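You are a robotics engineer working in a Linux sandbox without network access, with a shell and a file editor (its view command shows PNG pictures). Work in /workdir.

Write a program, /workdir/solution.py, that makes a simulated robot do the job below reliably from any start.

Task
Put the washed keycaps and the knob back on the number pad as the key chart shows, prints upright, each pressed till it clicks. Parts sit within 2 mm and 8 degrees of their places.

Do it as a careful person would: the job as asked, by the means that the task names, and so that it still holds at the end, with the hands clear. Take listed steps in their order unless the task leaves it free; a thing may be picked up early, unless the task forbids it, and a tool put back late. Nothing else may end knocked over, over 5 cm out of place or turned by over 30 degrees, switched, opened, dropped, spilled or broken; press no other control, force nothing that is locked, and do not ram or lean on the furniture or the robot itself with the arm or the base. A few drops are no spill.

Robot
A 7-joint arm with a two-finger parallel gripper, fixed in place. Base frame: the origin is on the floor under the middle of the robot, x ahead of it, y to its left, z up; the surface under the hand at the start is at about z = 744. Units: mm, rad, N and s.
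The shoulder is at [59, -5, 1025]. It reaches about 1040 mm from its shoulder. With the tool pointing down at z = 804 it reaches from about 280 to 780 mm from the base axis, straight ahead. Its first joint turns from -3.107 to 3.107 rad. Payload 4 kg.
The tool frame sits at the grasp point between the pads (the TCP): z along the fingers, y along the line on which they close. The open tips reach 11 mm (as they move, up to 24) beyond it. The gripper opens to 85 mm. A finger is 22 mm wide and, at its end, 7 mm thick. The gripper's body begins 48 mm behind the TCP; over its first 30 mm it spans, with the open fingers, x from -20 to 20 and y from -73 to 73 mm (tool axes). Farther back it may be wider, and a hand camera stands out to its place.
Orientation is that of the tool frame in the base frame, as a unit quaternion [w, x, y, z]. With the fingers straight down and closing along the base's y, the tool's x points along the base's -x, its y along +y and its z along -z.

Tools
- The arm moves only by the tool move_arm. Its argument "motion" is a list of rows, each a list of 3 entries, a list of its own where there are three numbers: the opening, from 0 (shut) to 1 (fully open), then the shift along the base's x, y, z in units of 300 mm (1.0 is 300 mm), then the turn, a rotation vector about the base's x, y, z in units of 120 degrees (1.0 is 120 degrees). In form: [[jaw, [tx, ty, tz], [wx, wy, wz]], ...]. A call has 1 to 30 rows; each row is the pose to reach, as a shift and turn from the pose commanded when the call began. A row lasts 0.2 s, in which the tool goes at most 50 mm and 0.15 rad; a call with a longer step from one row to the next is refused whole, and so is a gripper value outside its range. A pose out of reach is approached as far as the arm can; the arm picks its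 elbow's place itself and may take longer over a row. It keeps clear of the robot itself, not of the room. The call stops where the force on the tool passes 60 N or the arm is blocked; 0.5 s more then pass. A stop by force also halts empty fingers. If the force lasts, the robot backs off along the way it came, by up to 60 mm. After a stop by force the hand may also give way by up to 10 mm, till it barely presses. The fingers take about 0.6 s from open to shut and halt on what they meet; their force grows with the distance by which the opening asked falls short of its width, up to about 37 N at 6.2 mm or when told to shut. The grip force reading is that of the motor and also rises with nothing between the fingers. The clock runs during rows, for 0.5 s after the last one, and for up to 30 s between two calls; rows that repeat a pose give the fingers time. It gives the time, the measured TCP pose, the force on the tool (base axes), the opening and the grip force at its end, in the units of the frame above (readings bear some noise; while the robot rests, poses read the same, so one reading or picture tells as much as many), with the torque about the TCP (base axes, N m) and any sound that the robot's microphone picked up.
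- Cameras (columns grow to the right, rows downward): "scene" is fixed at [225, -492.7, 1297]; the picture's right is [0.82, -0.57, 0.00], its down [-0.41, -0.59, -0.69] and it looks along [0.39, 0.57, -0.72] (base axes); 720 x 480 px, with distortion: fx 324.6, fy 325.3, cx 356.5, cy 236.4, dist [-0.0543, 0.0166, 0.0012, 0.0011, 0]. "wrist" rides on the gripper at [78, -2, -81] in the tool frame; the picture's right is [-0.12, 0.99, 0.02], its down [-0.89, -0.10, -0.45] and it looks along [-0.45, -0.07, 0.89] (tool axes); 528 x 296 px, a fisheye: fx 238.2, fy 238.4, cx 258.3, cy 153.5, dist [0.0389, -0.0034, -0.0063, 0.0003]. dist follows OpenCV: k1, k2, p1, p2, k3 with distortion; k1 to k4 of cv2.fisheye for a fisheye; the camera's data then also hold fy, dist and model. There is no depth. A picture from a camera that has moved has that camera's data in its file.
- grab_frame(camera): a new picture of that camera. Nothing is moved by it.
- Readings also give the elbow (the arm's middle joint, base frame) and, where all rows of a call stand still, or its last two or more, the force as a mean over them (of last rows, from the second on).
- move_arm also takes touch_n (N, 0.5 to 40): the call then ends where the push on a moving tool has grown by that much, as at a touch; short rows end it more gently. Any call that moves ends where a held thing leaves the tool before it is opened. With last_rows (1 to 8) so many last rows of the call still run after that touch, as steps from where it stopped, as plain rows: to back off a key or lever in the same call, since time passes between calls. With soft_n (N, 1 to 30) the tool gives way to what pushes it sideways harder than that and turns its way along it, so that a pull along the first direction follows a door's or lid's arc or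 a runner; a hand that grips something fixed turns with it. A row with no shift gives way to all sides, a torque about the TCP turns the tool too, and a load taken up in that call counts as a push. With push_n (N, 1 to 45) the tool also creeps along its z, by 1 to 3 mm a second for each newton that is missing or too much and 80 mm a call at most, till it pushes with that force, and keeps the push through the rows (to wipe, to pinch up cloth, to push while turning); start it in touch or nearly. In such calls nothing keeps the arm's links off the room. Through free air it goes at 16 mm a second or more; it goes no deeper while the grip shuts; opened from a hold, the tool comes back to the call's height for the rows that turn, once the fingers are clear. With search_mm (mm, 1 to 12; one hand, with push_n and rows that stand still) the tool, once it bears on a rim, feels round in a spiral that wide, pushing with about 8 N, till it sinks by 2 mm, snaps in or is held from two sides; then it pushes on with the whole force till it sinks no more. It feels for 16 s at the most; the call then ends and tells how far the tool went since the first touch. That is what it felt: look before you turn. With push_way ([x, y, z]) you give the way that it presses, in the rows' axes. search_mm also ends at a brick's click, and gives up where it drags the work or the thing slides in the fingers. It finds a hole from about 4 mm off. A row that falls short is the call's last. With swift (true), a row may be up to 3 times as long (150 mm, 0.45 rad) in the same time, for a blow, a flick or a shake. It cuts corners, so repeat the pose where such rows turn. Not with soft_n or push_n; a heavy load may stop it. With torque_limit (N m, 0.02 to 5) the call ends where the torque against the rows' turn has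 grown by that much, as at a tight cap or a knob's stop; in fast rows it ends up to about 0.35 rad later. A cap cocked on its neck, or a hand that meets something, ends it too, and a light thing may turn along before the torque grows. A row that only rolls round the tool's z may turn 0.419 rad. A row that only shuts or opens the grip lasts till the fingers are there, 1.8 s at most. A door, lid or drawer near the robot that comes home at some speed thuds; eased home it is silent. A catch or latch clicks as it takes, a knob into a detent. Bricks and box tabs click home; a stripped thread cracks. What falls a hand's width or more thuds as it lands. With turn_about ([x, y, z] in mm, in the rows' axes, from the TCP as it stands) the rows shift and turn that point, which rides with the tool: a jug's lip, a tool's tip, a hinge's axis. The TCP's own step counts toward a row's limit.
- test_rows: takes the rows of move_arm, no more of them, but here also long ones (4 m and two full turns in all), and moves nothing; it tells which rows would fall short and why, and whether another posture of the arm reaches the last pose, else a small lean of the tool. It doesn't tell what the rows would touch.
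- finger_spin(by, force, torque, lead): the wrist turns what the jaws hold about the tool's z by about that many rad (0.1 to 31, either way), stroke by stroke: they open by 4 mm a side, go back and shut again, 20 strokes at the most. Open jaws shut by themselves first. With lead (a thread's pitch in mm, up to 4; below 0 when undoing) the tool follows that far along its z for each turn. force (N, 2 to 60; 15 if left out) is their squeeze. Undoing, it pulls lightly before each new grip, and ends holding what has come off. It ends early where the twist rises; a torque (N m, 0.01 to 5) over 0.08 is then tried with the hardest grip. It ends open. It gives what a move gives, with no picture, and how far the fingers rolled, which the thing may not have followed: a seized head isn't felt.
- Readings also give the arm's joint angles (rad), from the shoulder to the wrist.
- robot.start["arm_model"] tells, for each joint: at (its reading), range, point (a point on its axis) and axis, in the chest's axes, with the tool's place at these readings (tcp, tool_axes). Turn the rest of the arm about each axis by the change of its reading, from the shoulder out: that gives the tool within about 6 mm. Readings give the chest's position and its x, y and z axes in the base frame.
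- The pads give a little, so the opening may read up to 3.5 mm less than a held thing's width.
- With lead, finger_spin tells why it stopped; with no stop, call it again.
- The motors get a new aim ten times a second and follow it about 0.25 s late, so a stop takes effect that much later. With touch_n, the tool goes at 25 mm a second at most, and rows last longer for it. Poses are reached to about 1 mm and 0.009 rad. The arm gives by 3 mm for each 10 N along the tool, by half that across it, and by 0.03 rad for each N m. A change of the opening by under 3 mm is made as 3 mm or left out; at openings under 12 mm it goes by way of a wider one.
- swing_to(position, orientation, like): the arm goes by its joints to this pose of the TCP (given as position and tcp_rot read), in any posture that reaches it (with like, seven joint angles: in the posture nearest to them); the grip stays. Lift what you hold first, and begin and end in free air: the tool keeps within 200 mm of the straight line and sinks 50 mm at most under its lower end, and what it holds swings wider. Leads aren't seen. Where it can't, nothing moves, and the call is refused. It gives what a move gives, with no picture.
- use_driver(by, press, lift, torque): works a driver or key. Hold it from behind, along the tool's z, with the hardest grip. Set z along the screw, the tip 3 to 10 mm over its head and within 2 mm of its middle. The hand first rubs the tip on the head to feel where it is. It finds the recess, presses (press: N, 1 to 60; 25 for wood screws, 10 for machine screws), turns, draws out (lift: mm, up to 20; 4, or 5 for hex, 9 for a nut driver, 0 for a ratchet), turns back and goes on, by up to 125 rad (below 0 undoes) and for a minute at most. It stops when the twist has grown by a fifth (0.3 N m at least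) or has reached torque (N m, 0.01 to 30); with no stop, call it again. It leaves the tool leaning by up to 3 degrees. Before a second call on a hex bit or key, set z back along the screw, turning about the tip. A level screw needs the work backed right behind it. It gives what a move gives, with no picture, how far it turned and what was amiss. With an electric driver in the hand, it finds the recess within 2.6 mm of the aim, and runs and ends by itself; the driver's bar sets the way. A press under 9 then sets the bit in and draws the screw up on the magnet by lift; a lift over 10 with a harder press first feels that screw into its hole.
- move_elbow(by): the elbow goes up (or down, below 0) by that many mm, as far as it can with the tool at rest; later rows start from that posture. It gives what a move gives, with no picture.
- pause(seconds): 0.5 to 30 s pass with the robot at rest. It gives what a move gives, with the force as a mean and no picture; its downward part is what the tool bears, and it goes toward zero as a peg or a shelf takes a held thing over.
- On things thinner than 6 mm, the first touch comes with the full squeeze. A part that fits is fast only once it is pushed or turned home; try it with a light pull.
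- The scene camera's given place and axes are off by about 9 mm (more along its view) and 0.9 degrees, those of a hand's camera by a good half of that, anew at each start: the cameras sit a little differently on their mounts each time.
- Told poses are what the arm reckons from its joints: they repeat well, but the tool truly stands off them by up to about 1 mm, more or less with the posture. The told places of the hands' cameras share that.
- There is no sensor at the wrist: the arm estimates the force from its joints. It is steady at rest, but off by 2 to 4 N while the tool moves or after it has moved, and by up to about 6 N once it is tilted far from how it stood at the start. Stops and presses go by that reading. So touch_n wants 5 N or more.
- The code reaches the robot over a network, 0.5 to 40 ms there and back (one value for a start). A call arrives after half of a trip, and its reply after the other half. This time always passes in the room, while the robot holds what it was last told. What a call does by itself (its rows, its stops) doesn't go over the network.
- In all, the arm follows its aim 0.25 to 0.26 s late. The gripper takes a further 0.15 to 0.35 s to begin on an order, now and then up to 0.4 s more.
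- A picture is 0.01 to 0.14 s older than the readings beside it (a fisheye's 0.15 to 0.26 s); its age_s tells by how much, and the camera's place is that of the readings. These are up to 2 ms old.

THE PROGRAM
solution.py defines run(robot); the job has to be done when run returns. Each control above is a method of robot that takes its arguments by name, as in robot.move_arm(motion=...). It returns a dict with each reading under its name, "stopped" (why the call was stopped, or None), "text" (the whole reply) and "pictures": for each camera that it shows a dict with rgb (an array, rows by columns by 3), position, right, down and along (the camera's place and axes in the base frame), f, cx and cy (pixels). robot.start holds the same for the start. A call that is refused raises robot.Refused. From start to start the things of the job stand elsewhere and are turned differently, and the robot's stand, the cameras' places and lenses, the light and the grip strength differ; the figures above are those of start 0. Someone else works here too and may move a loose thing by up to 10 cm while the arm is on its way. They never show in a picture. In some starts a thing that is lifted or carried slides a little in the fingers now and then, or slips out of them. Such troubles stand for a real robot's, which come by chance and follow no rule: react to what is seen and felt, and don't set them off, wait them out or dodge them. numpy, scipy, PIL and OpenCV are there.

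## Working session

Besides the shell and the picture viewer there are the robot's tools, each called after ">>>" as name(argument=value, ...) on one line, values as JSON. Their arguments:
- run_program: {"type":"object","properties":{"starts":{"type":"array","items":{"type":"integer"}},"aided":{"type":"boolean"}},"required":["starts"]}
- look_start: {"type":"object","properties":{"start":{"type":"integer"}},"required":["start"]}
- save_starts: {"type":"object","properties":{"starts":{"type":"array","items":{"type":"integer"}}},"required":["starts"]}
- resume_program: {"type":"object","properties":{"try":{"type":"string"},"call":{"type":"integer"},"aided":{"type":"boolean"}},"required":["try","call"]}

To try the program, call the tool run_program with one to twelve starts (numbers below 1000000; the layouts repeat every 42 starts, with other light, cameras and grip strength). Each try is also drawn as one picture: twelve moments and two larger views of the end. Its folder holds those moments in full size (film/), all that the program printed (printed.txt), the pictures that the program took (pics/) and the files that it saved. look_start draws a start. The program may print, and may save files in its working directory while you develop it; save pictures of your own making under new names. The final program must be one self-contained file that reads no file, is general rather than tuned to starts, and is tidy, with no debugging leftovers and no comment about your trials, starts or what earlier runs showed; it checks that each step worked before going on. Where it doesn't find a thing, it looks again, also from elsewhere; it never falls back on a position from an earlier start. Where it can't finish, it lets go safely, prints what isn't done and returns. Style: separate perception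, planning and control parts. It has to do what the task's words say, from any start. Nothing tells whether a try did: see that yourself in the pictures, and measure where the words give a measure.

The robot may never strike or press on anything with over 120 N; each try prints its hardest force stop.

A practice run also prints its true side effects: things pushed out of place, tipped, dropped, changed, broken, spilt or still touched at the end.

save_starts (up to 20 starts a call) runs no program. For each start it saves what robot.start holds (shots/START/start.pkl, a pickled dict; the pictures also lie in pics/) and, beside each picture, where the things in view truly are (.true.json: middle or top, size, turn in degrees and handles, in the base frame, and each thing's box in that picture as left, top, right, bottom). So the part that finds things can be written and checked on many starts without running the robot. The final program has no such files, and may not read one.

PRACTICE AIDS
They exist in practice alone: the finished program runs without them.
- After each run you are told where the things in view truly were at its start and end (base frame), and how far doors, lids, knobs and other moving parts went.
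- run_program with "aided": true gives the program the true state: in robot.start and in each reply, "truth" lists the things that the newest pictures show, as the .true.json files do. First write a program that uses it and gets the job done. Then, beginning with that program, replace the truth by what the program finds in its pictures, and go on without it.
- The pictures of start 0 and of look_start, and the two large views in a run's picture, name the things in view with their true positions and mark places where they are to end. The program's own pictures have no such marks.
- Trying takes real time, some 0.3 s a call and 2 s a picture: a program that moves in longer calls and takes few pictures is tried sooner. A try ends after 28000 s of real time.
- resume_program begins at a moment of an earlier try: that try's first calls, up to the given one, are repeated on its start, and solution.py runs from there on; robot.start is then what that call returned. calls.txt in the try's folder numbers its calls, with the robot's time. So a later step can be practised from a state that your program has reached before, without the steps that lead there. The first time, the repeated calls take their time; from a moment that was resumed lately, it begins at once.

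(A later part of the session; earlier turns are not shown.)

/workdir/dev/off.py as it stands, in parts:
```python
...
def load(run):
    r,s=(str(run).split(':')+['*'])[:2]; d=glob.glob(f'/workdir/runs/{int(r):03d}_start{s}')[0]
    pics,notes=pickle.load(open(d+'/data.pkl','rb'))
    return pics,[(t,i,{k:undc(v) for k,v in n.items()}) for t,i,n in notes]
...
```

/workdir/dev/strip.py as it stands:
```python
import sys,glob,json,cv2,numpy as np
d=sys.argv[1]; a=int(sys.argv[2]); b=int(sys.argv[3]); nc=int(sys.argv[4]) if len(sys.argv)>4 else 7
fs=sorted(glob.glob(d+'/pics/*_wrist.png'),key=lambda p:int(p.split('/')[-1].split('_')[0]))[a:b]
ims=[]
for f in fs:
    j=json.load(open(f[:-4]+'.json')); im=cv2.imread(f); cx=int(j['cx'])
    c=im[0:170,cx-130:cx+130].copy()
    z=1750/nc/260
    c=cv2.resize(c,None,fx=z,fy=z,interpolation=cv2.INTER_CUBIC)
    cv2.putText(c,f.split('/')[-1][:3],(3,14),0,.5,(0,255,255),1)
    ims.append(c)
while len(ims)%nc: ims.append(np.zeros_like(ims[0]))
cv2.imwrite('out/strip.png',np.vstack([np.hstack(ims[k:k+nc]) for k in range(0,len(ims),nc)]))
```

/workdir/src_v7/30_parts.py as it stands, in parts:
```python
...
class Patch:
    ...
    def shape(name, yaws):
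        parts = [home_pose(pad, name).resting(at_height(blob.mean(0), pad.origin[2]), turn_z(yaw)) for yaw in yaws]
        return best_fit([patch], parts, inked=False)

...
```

View /workdir/out/strip_1016.png

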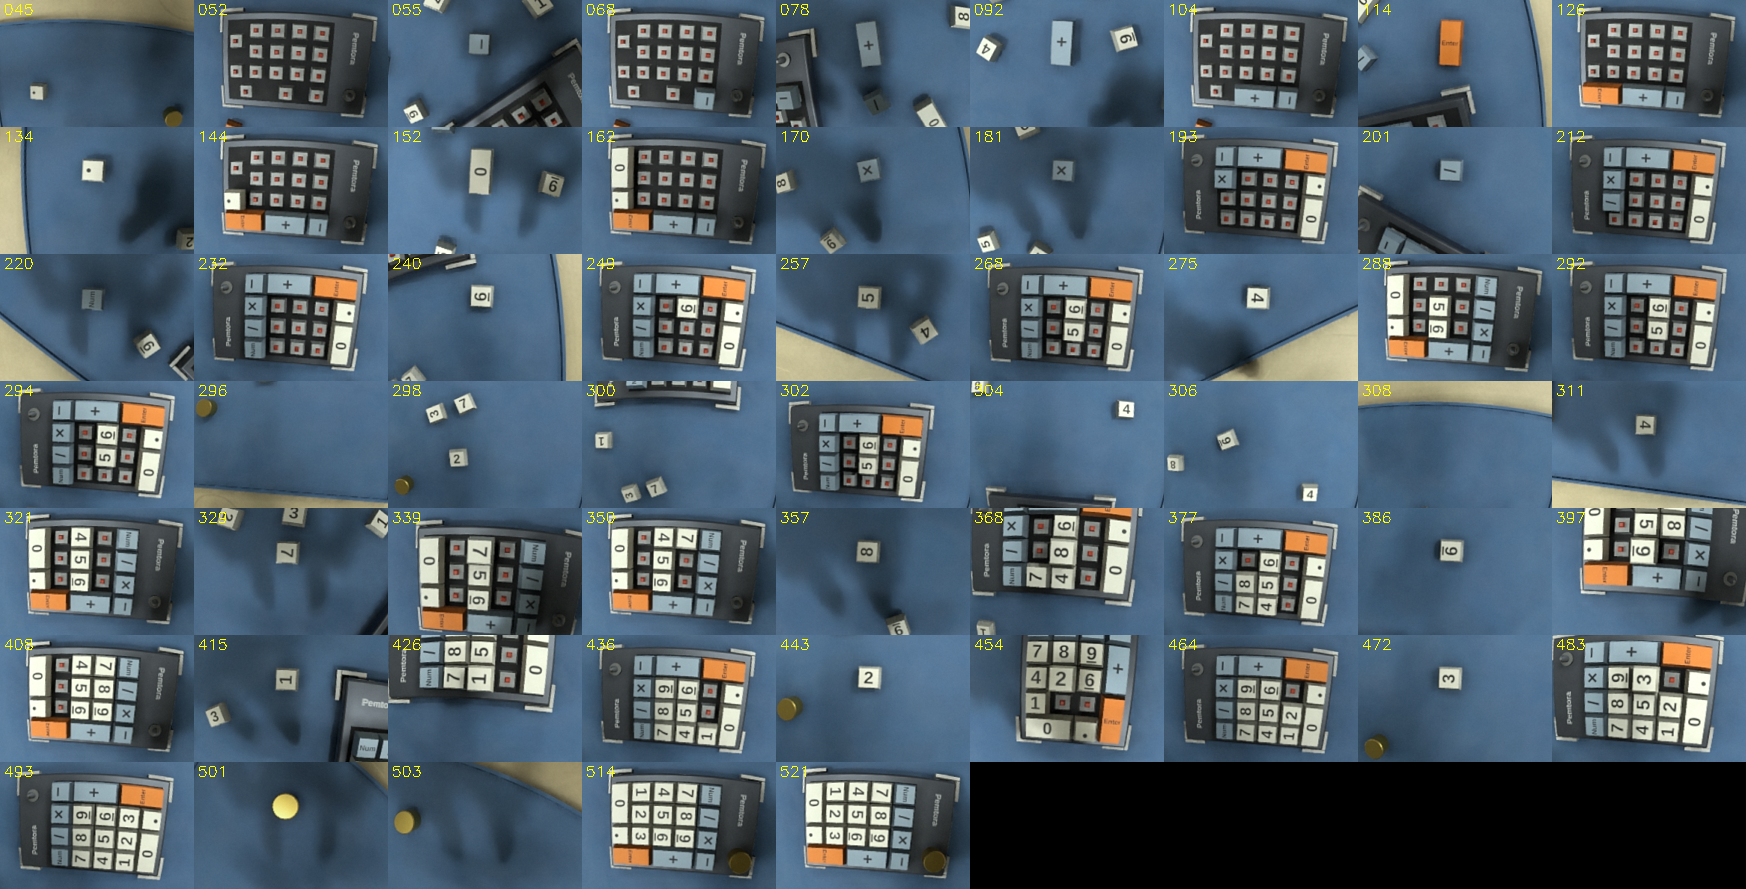

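View /workdir/out/strip_1024.png

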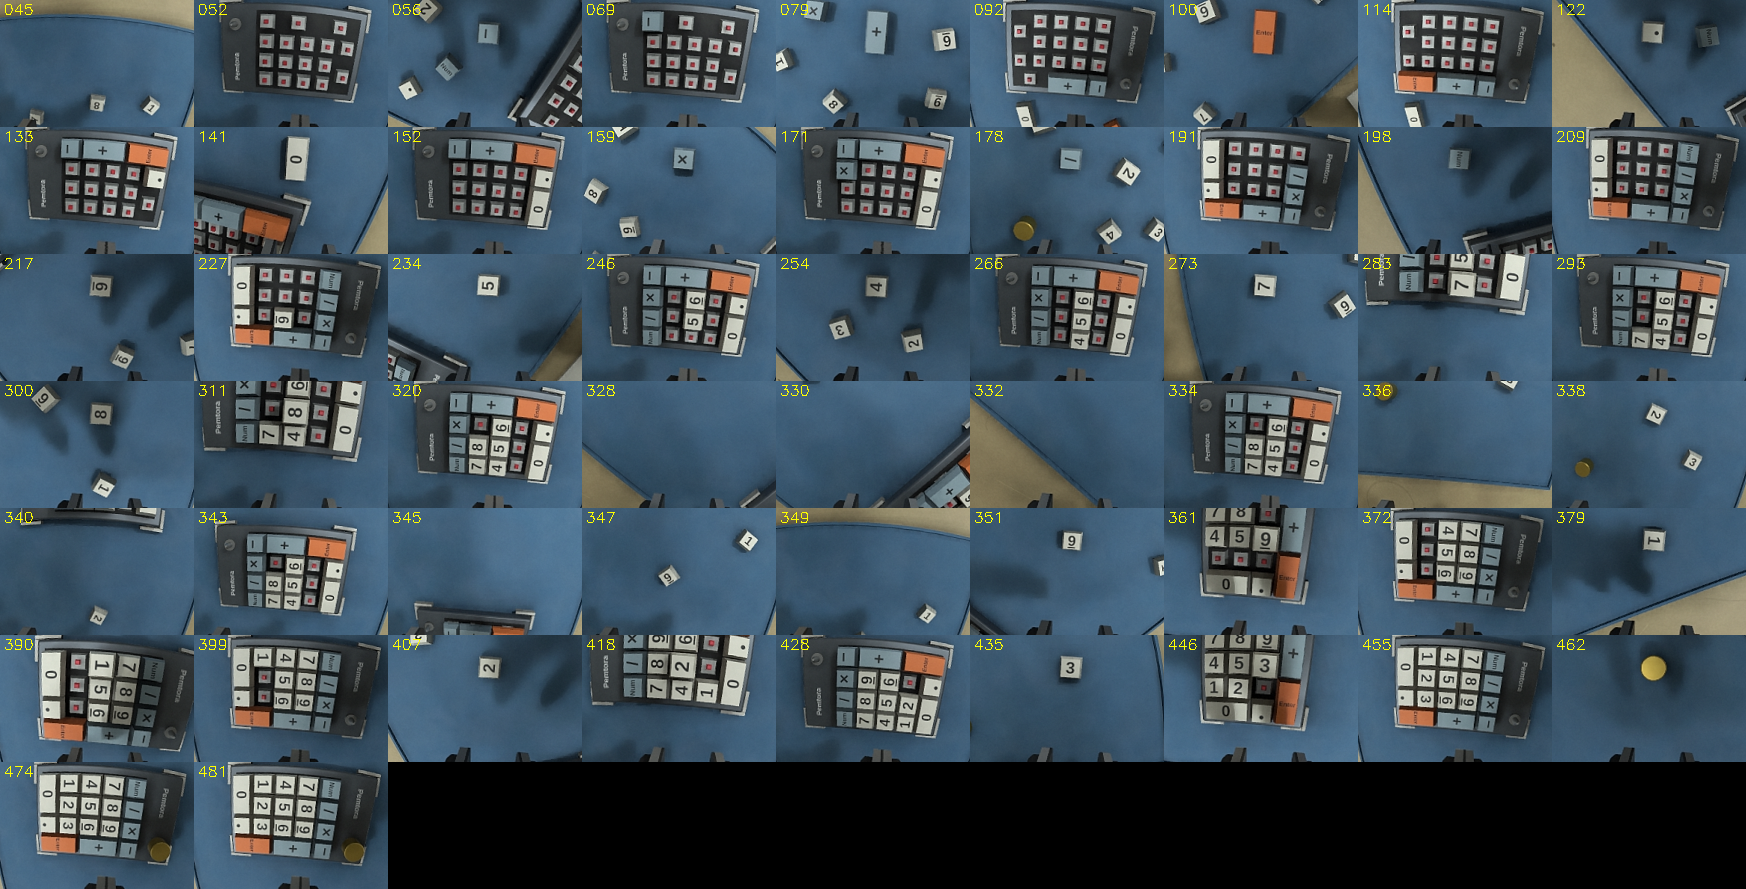

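View /workdir/out/strip_1035.png

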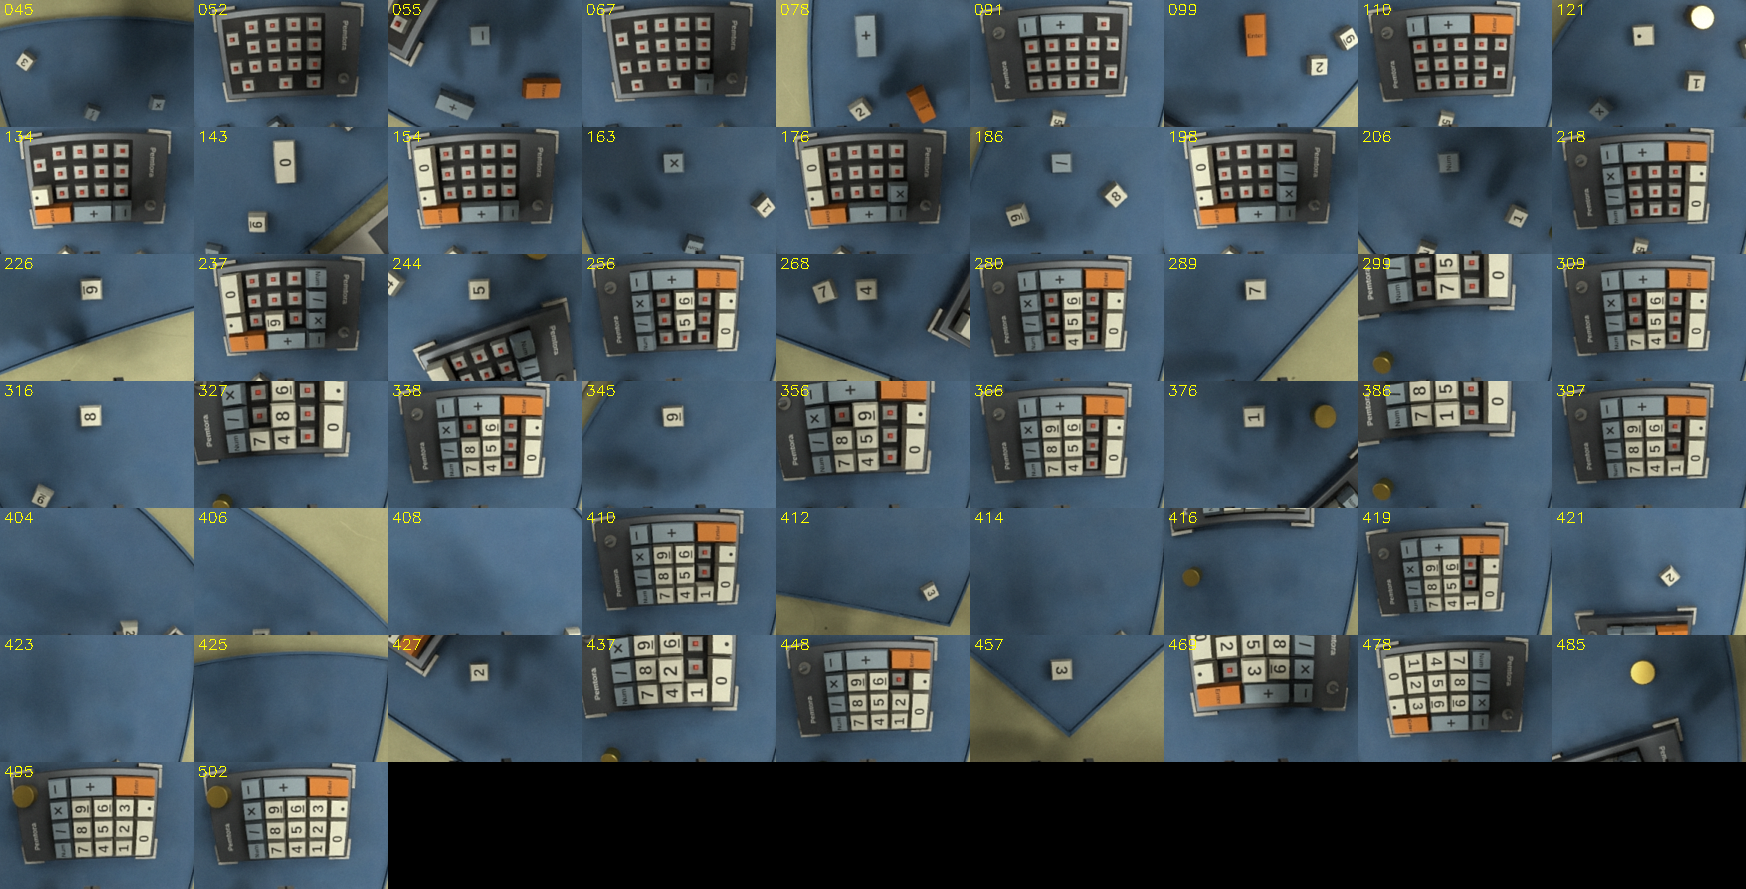

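View /workdir/out/strip_1049.png

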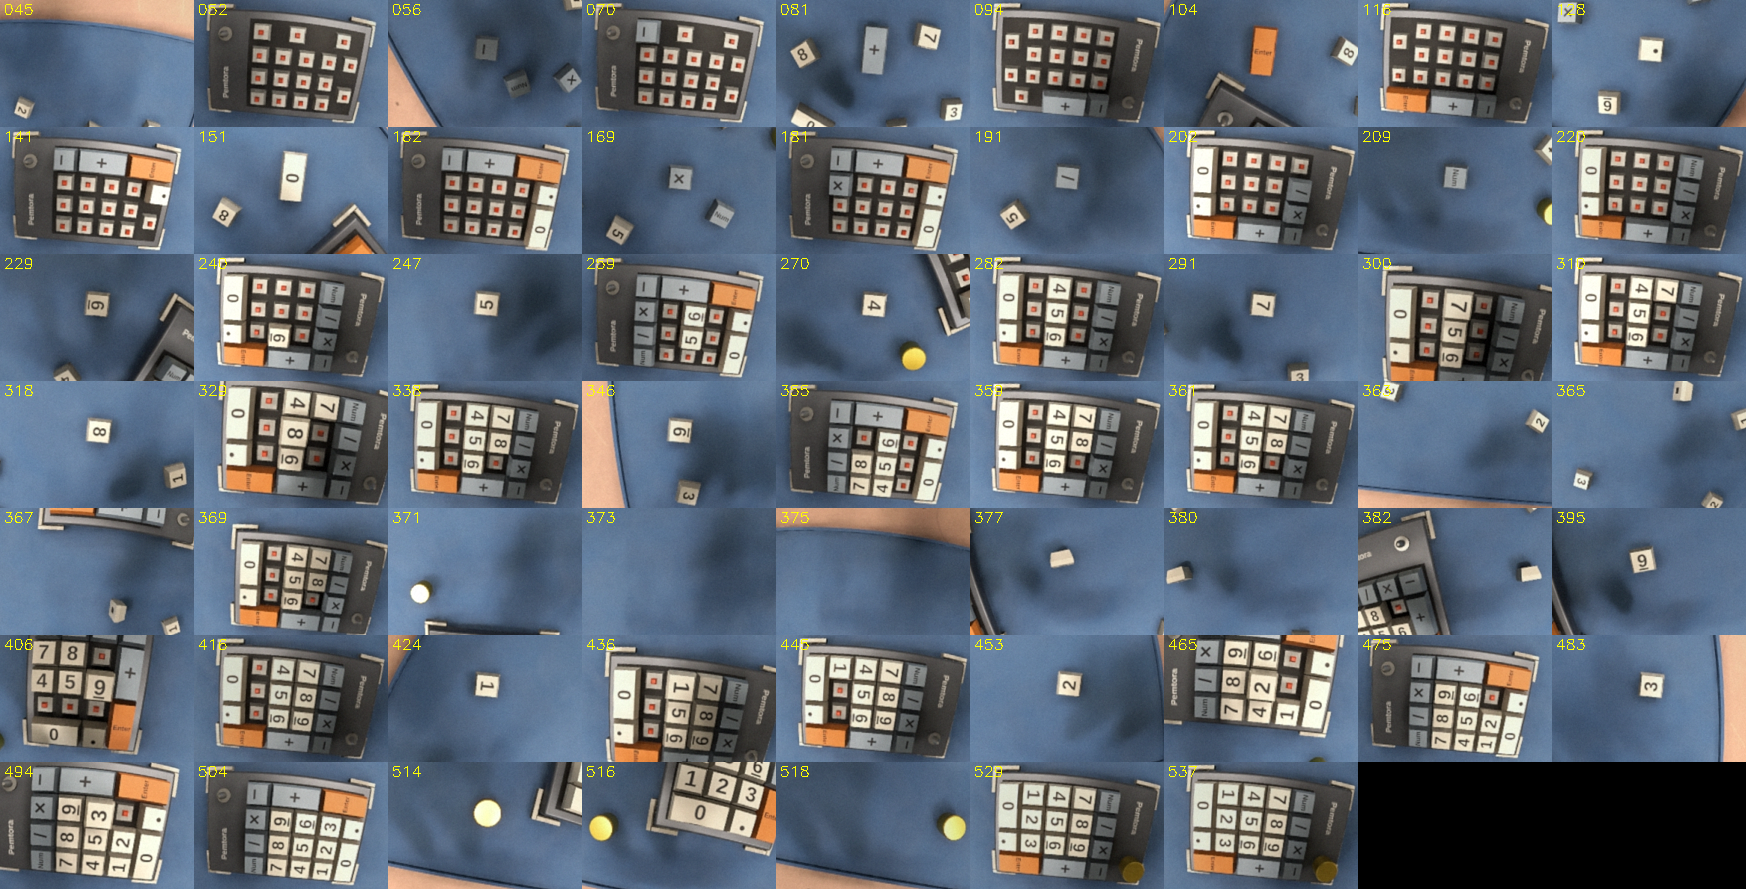

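```bash
cd /workdir && export OMP_NUM_THREADS=1 && python3 - <<'E'
import glob
d='runs/026_start1045'
fs=sorted(int(p.split('/')[-1].split('_')[0]) for p in glob.glob(d+'/pics/*_wrist.png'))[1:]
L=[l.split() for l in open(d+'/calls.txt')]
g=[i for i,l in enumerate(L) if l[3]=='grab_frame']
print(len(g),len(fs))
for n in (231,321,431,519,550):
    k=fs.index(n); print(n,[(round(float(L[i][1])-float(L[i-1][1]),1),L[i][3][:4]) for i in range(g[k]+1,g[k+1]+1)])
E
for s in 1008 1041 1048; do python3 dev/strip.py runs/026_start$s 19 101 12; cp out/strip.png out/strip_$s.png; done
python3 -c "
import cv2,numpy as np
a=[cv2.imread(f'/workdir/out/strip_{s}.png') for s in (1008,1041,1048)]
cv2.imwrite('/workdir/out/strip3.png',np.vstack([np.vstack([x,np.full((12,x.shape[1],3),255,np.uint8)]) for x in a]))"
```

```text
100 100
231 [(2.6, 'move'), (1.3, 'move'), (1.3, 'move'), (3.7, 'move'), (1.1, 'move'), (0.9, 'move'), (1.5, 'move'), (0.0, 'grab')]
321 [(2.5, 'move'), (1.3, 'move'), (1.0, 'move'), (4.5, 'move'), (1.1, 'move'), (0.9, 'move'), (2.5, 'move'), (0.0, 'grab')]
431 [(2.8, 'move'), (1.3, 'move'), (1.3, 'move'), (0.9, 'move'), (1.1, 'move'), (1.1, 'move'), (2.5, 'move'), (0.0, 'grab')]
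519 [(2.8, 'move'), (1.3, 'move'), (1.5, 'move'), (1.4, 'move'), (1.1, 'move'), (4.1, 'move'), (0.0, 'grab')]
550 [(2.9, 'move'), (1.3, 'move'), (1.1, 'move'), (4.5, 'move'), (1.3, 'move'), (1.7, 'move'), (0.7, 'move'), (1.4, 'move'), (1.2, 'move'), (1.7, 'move'), (0.0, 'grab')]
```

View /workdir/out/strip3.png

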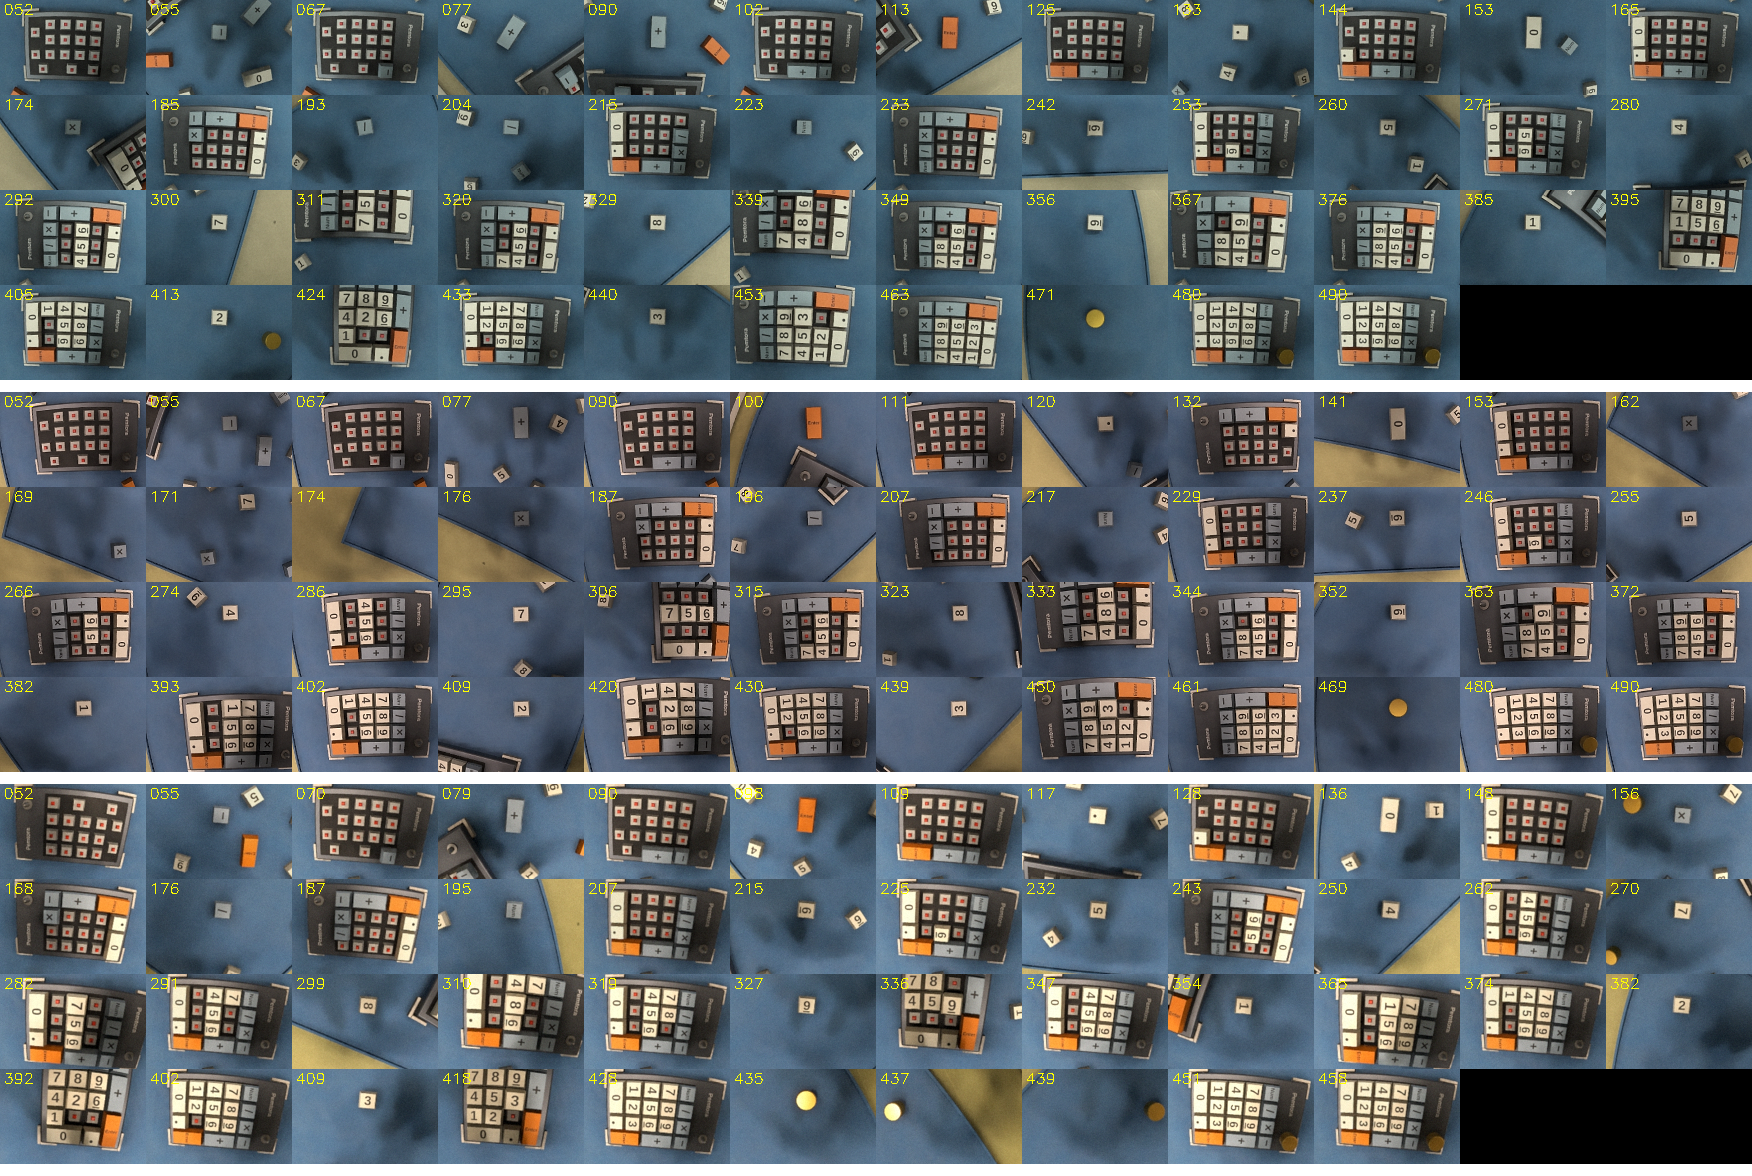

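```bash
cd /workdir && ls dev shots | head -80; python3 - <<'E'
import json,glob
f=sorted(glob.glob('/workdir/shots/*/pics/*scene*.true.json'))[0]
t=json.load(open(f)); t=t if isinstance(t,list) else t.get('things',t)
for x in t:
    if 'cap' not in str(x.get('name')): print(x)
E
```

```text
dev:
ba.py
base.py
build.py
caps1.py
ctx.sh
ed.py
eg.py
ev.py
ev2.sh
fin.py
glyph0.py
glyph1.py
glyph2.py
hook_drop.py
hook_knob.py
hook_knob0.py
hook_knob1.py
hook_yaw.py
knob.py
lastpics.py
mont.py
off.py
sc.py
sheet.py
sl.py
st.py
strip.py
t0.py
t1.py
t10.py
t11.py
t12.py
t13.py
t14.py
t15.py
t16.py
t17.py
t18.py
t19.py
t2.py
t20.py
t21.py
t22.py
t23.py
t24.py
t25.py
t26.py
t3.py
t30.py
t31.py
t32.py
t33.py
t34.py
t4.py
t5.py
t6.py
t7.py
t8.py
t9.py
vis.py
wrap.py
yw.py
yw2.py
z5.npy

shots:
0
1
10
11
12
126
13
14
15
16
17
18
19
```

View /workdir/runs/026_start1045/film.png

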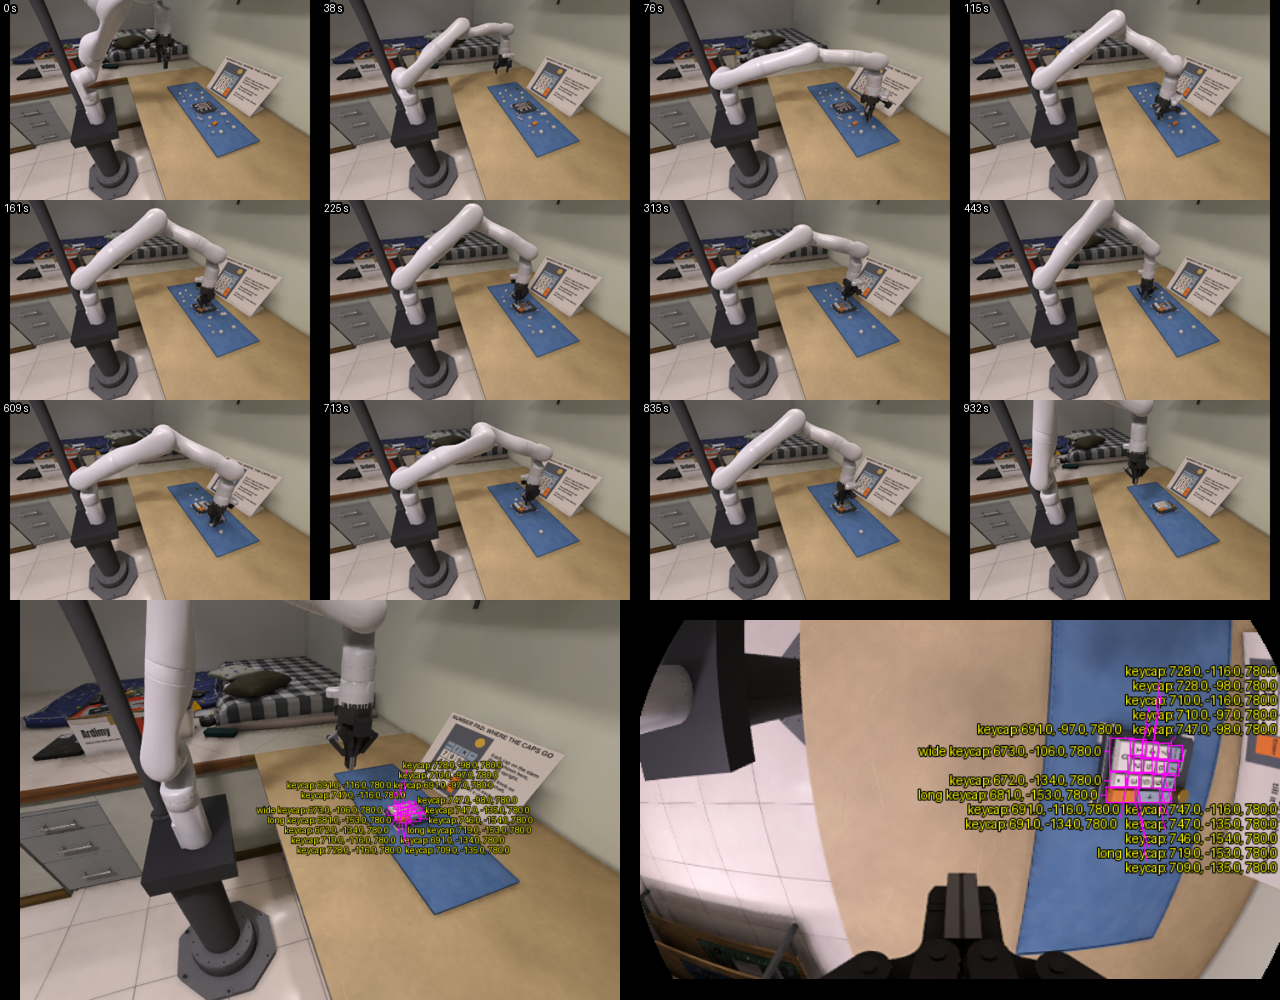

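```bash
cd /workdir && export OMP_NUM_THREADS=1 && python3 - <<'E'
import cv2,glob,json,numpy as np
print(cv2.imread('runs/026_start1045/film/00_0s.png').shape)
ims=[]
for d in sorted(glob.glob('runs/026_start*')):
    im=cv2.imread(sorted(glob.glob(d+'/film/*'))[-1])
    hsv=cv2.cvtColor(im,cv2.COLOR_BGR2HSV)
    m=((hsv[...,0]>95)&(hsv[...,0]<118)&(hsv[...,1]>90)&(hsv[...,2]>70)).astype(np.uint8)
    m[:, :im.shape[1]//3]=0
    n,l,st,c=cv2.connectedComponentsWithStats(m); k=1+st[1:,4].argmax(); x,y=c[k]
    s=im.shape[1]/300
    x0,y0=int(x+0*s),int(y-70*s)
    big=cv2.copyMakeBorder(im,100,100,100,100,cv2.BORDER_CONSTANT)
    cr=big[y0+100:y0+100+int(75*s),x0+100-int(20*s):x0+100+int(70*s)]
    cr=cv2.resize(cr,(432,360),interpolation=cv2.INTER_CUBIC)
    cv2.putText(cr,d.split('start')[1],(5,20),0,.7,(0,255,255),2); ims.append(cr)
cv2.imwrite('out/charts.png',np.vstack([np.hstack(ims[k:k+4]) for k in range(0,12,4)]))
E
```

```text
(400, 640, 3)
```

View /workdir/out/charts.png

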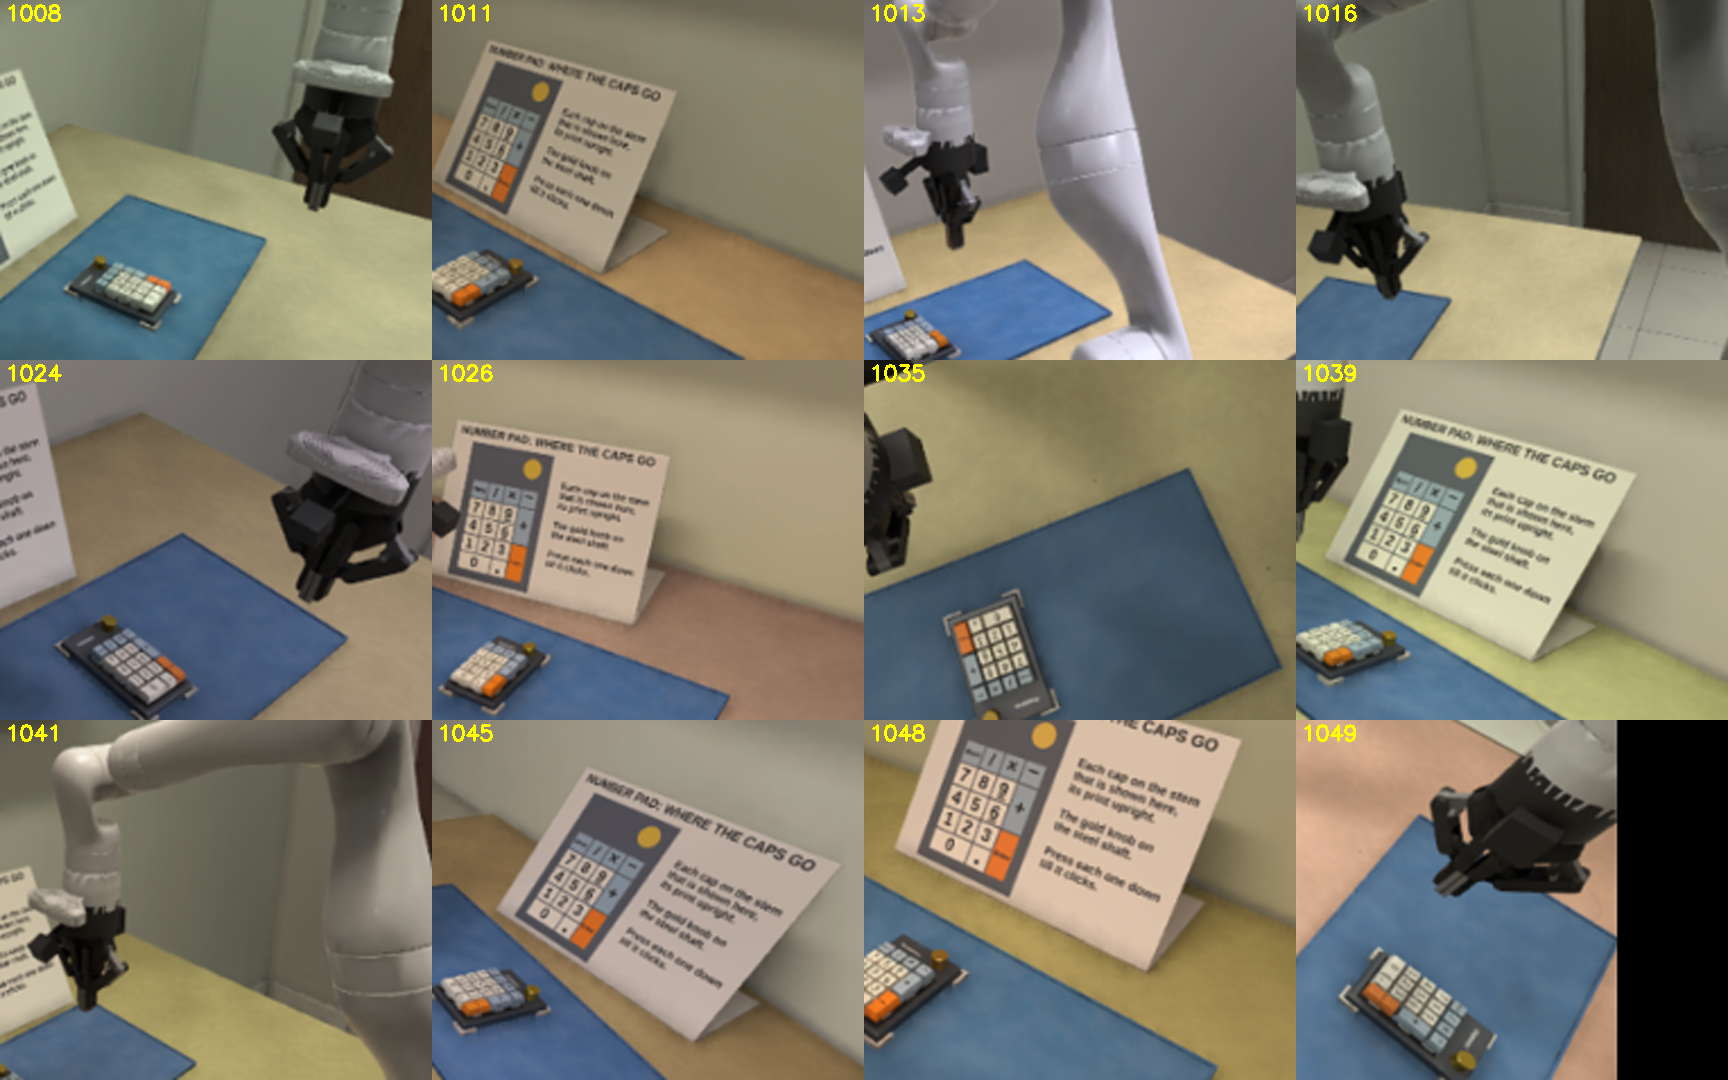

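```bash
cd /workdir && export OMP_NUM_THREADS=1 && python3 - <<'E'
import cv2,glob,json,numpy as np
ims=[]
for s in (1008,1013,1016,1024,1041,1035,1049):
    d=f'runs/026_start{s}'
    im=cv2.imread(sorted(glob.glob(d+'/film/*'))[-1])
    hsv=cv2.cvtColor(im,cv2.COLOR_BGR2HSV)
    m=((hsv[...,0]>95)&(hsv[...,0]<118)&(hsv[...,1]>90)&(hsv[...,2]>70)).astype(np.uint8)
    n,l,st,c=cv2.connectedComponentsWithStats(m); k=1+st[1:,4].argmax(); x,y=c[k].astype(int)
    big=cv2.copyMakeBorder(im,300,300,300,300,cv2.BORDER_CONSTANT)
    cr=big[y+300-160:y+300+20,x+300-190:x+300+26] if s not in (1035,1049) else cv2.imread(d+'/pics/000_wrist.png')
    cr=cv2.resize(cr,(432,360),interpolation=cv2.INTER_CUBIC)
    cv2.putText(cr,str(s),(5,20),0,.7,(0,255,255),2); ims.append(cr)
ims.append(np.zeros_like(ims[0]))
top=np.vstack([np.hstack(ims[k:k+4]) for k in range(0,8,4)])
rows=[]
for s in (1035,1049):
    fs=sorted(glob.glob(f'runs/026_start{s}/pics/*_wrist.png'))[1:13]
    r=[cv2.resize(cv2.imread(f),(288,161)) for f in fs]
    rows+= [np.hstack(r[:6]),np.hstack(r[6:])]
cv2.imwrite('out/charts.png',np.vstack([top]+rows))
E
cmp solution.py runs/026_start1045/solution.py && echo "solution.py is the one that was run"
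```

```text
solution.py is the one that was run
```

View /workdir/out/charts.png

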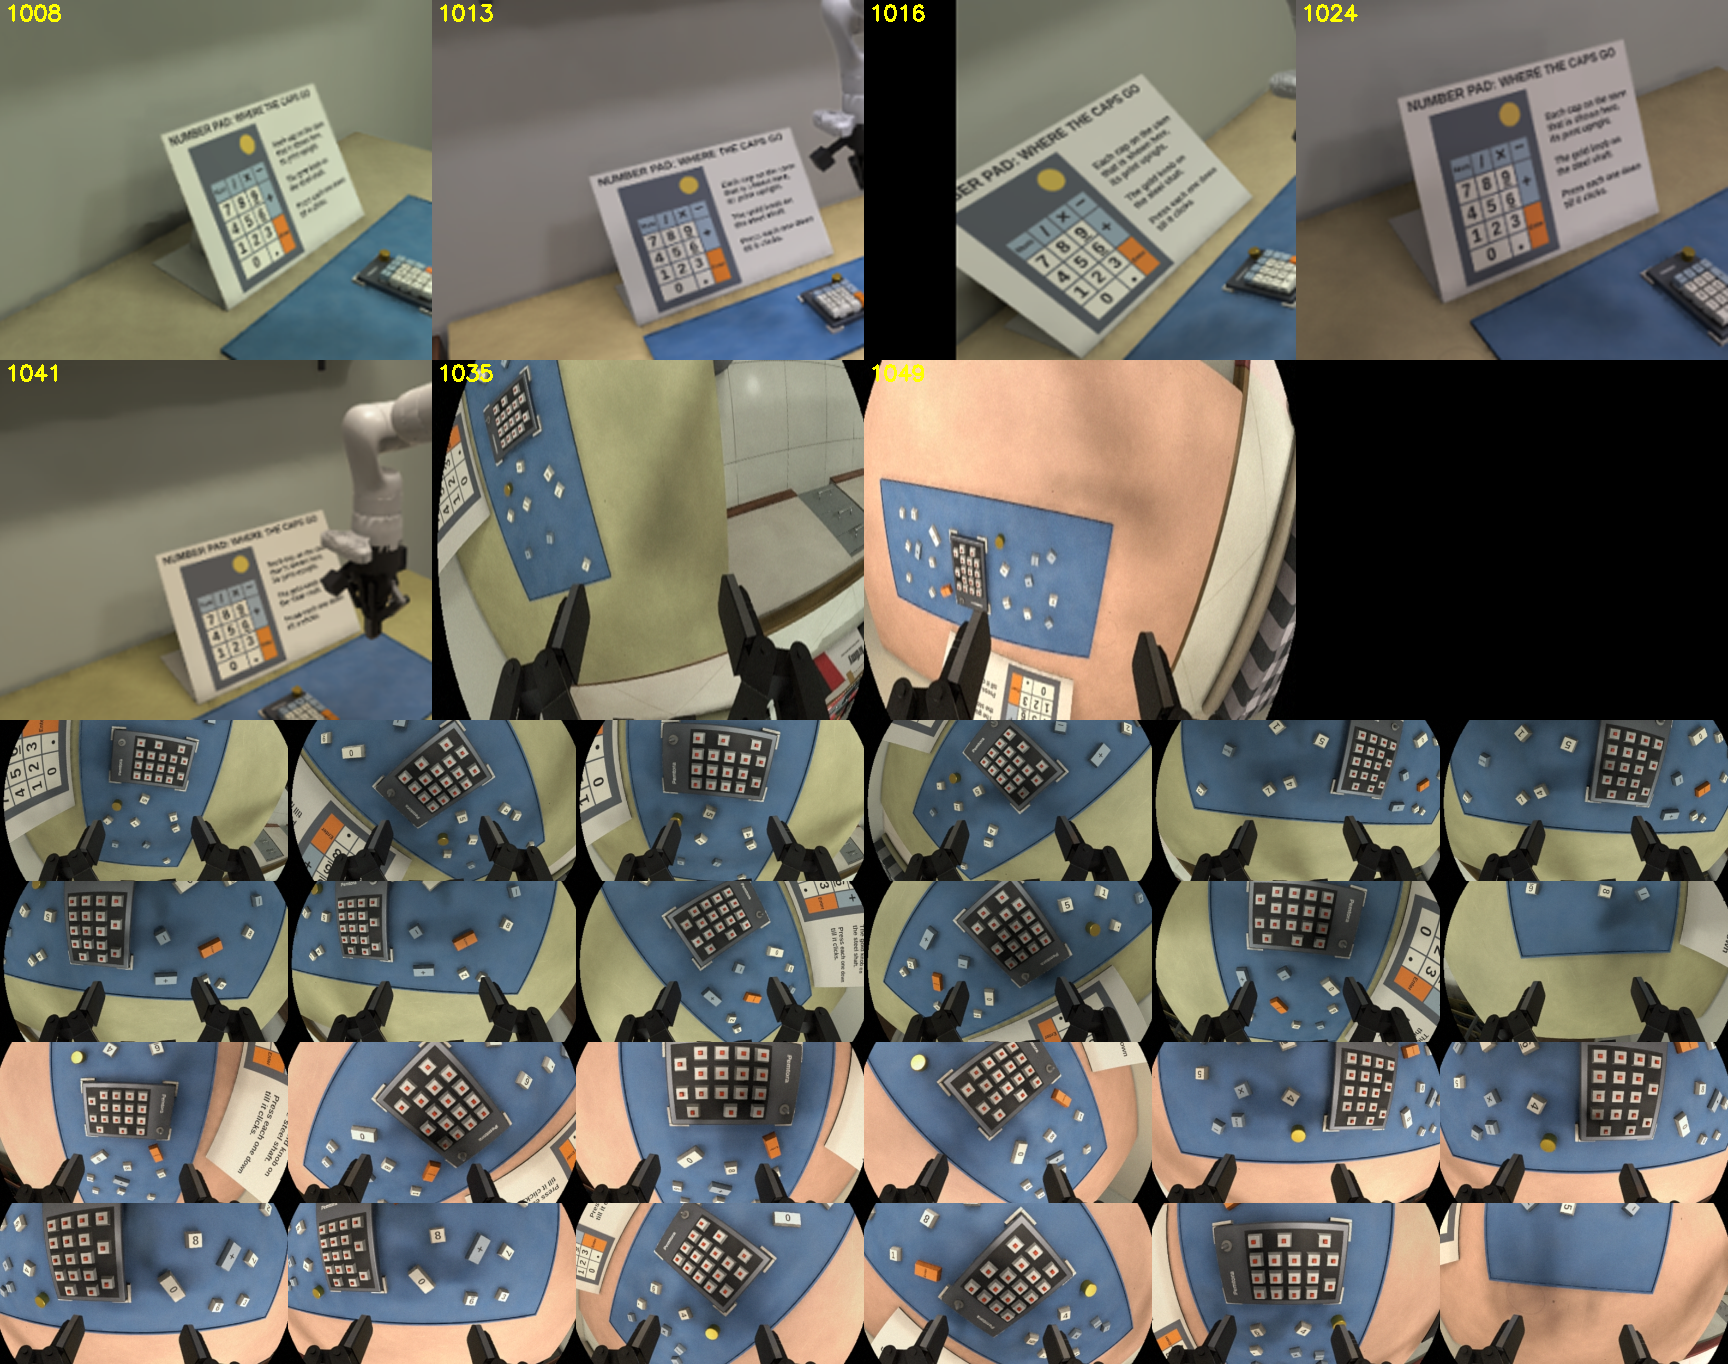

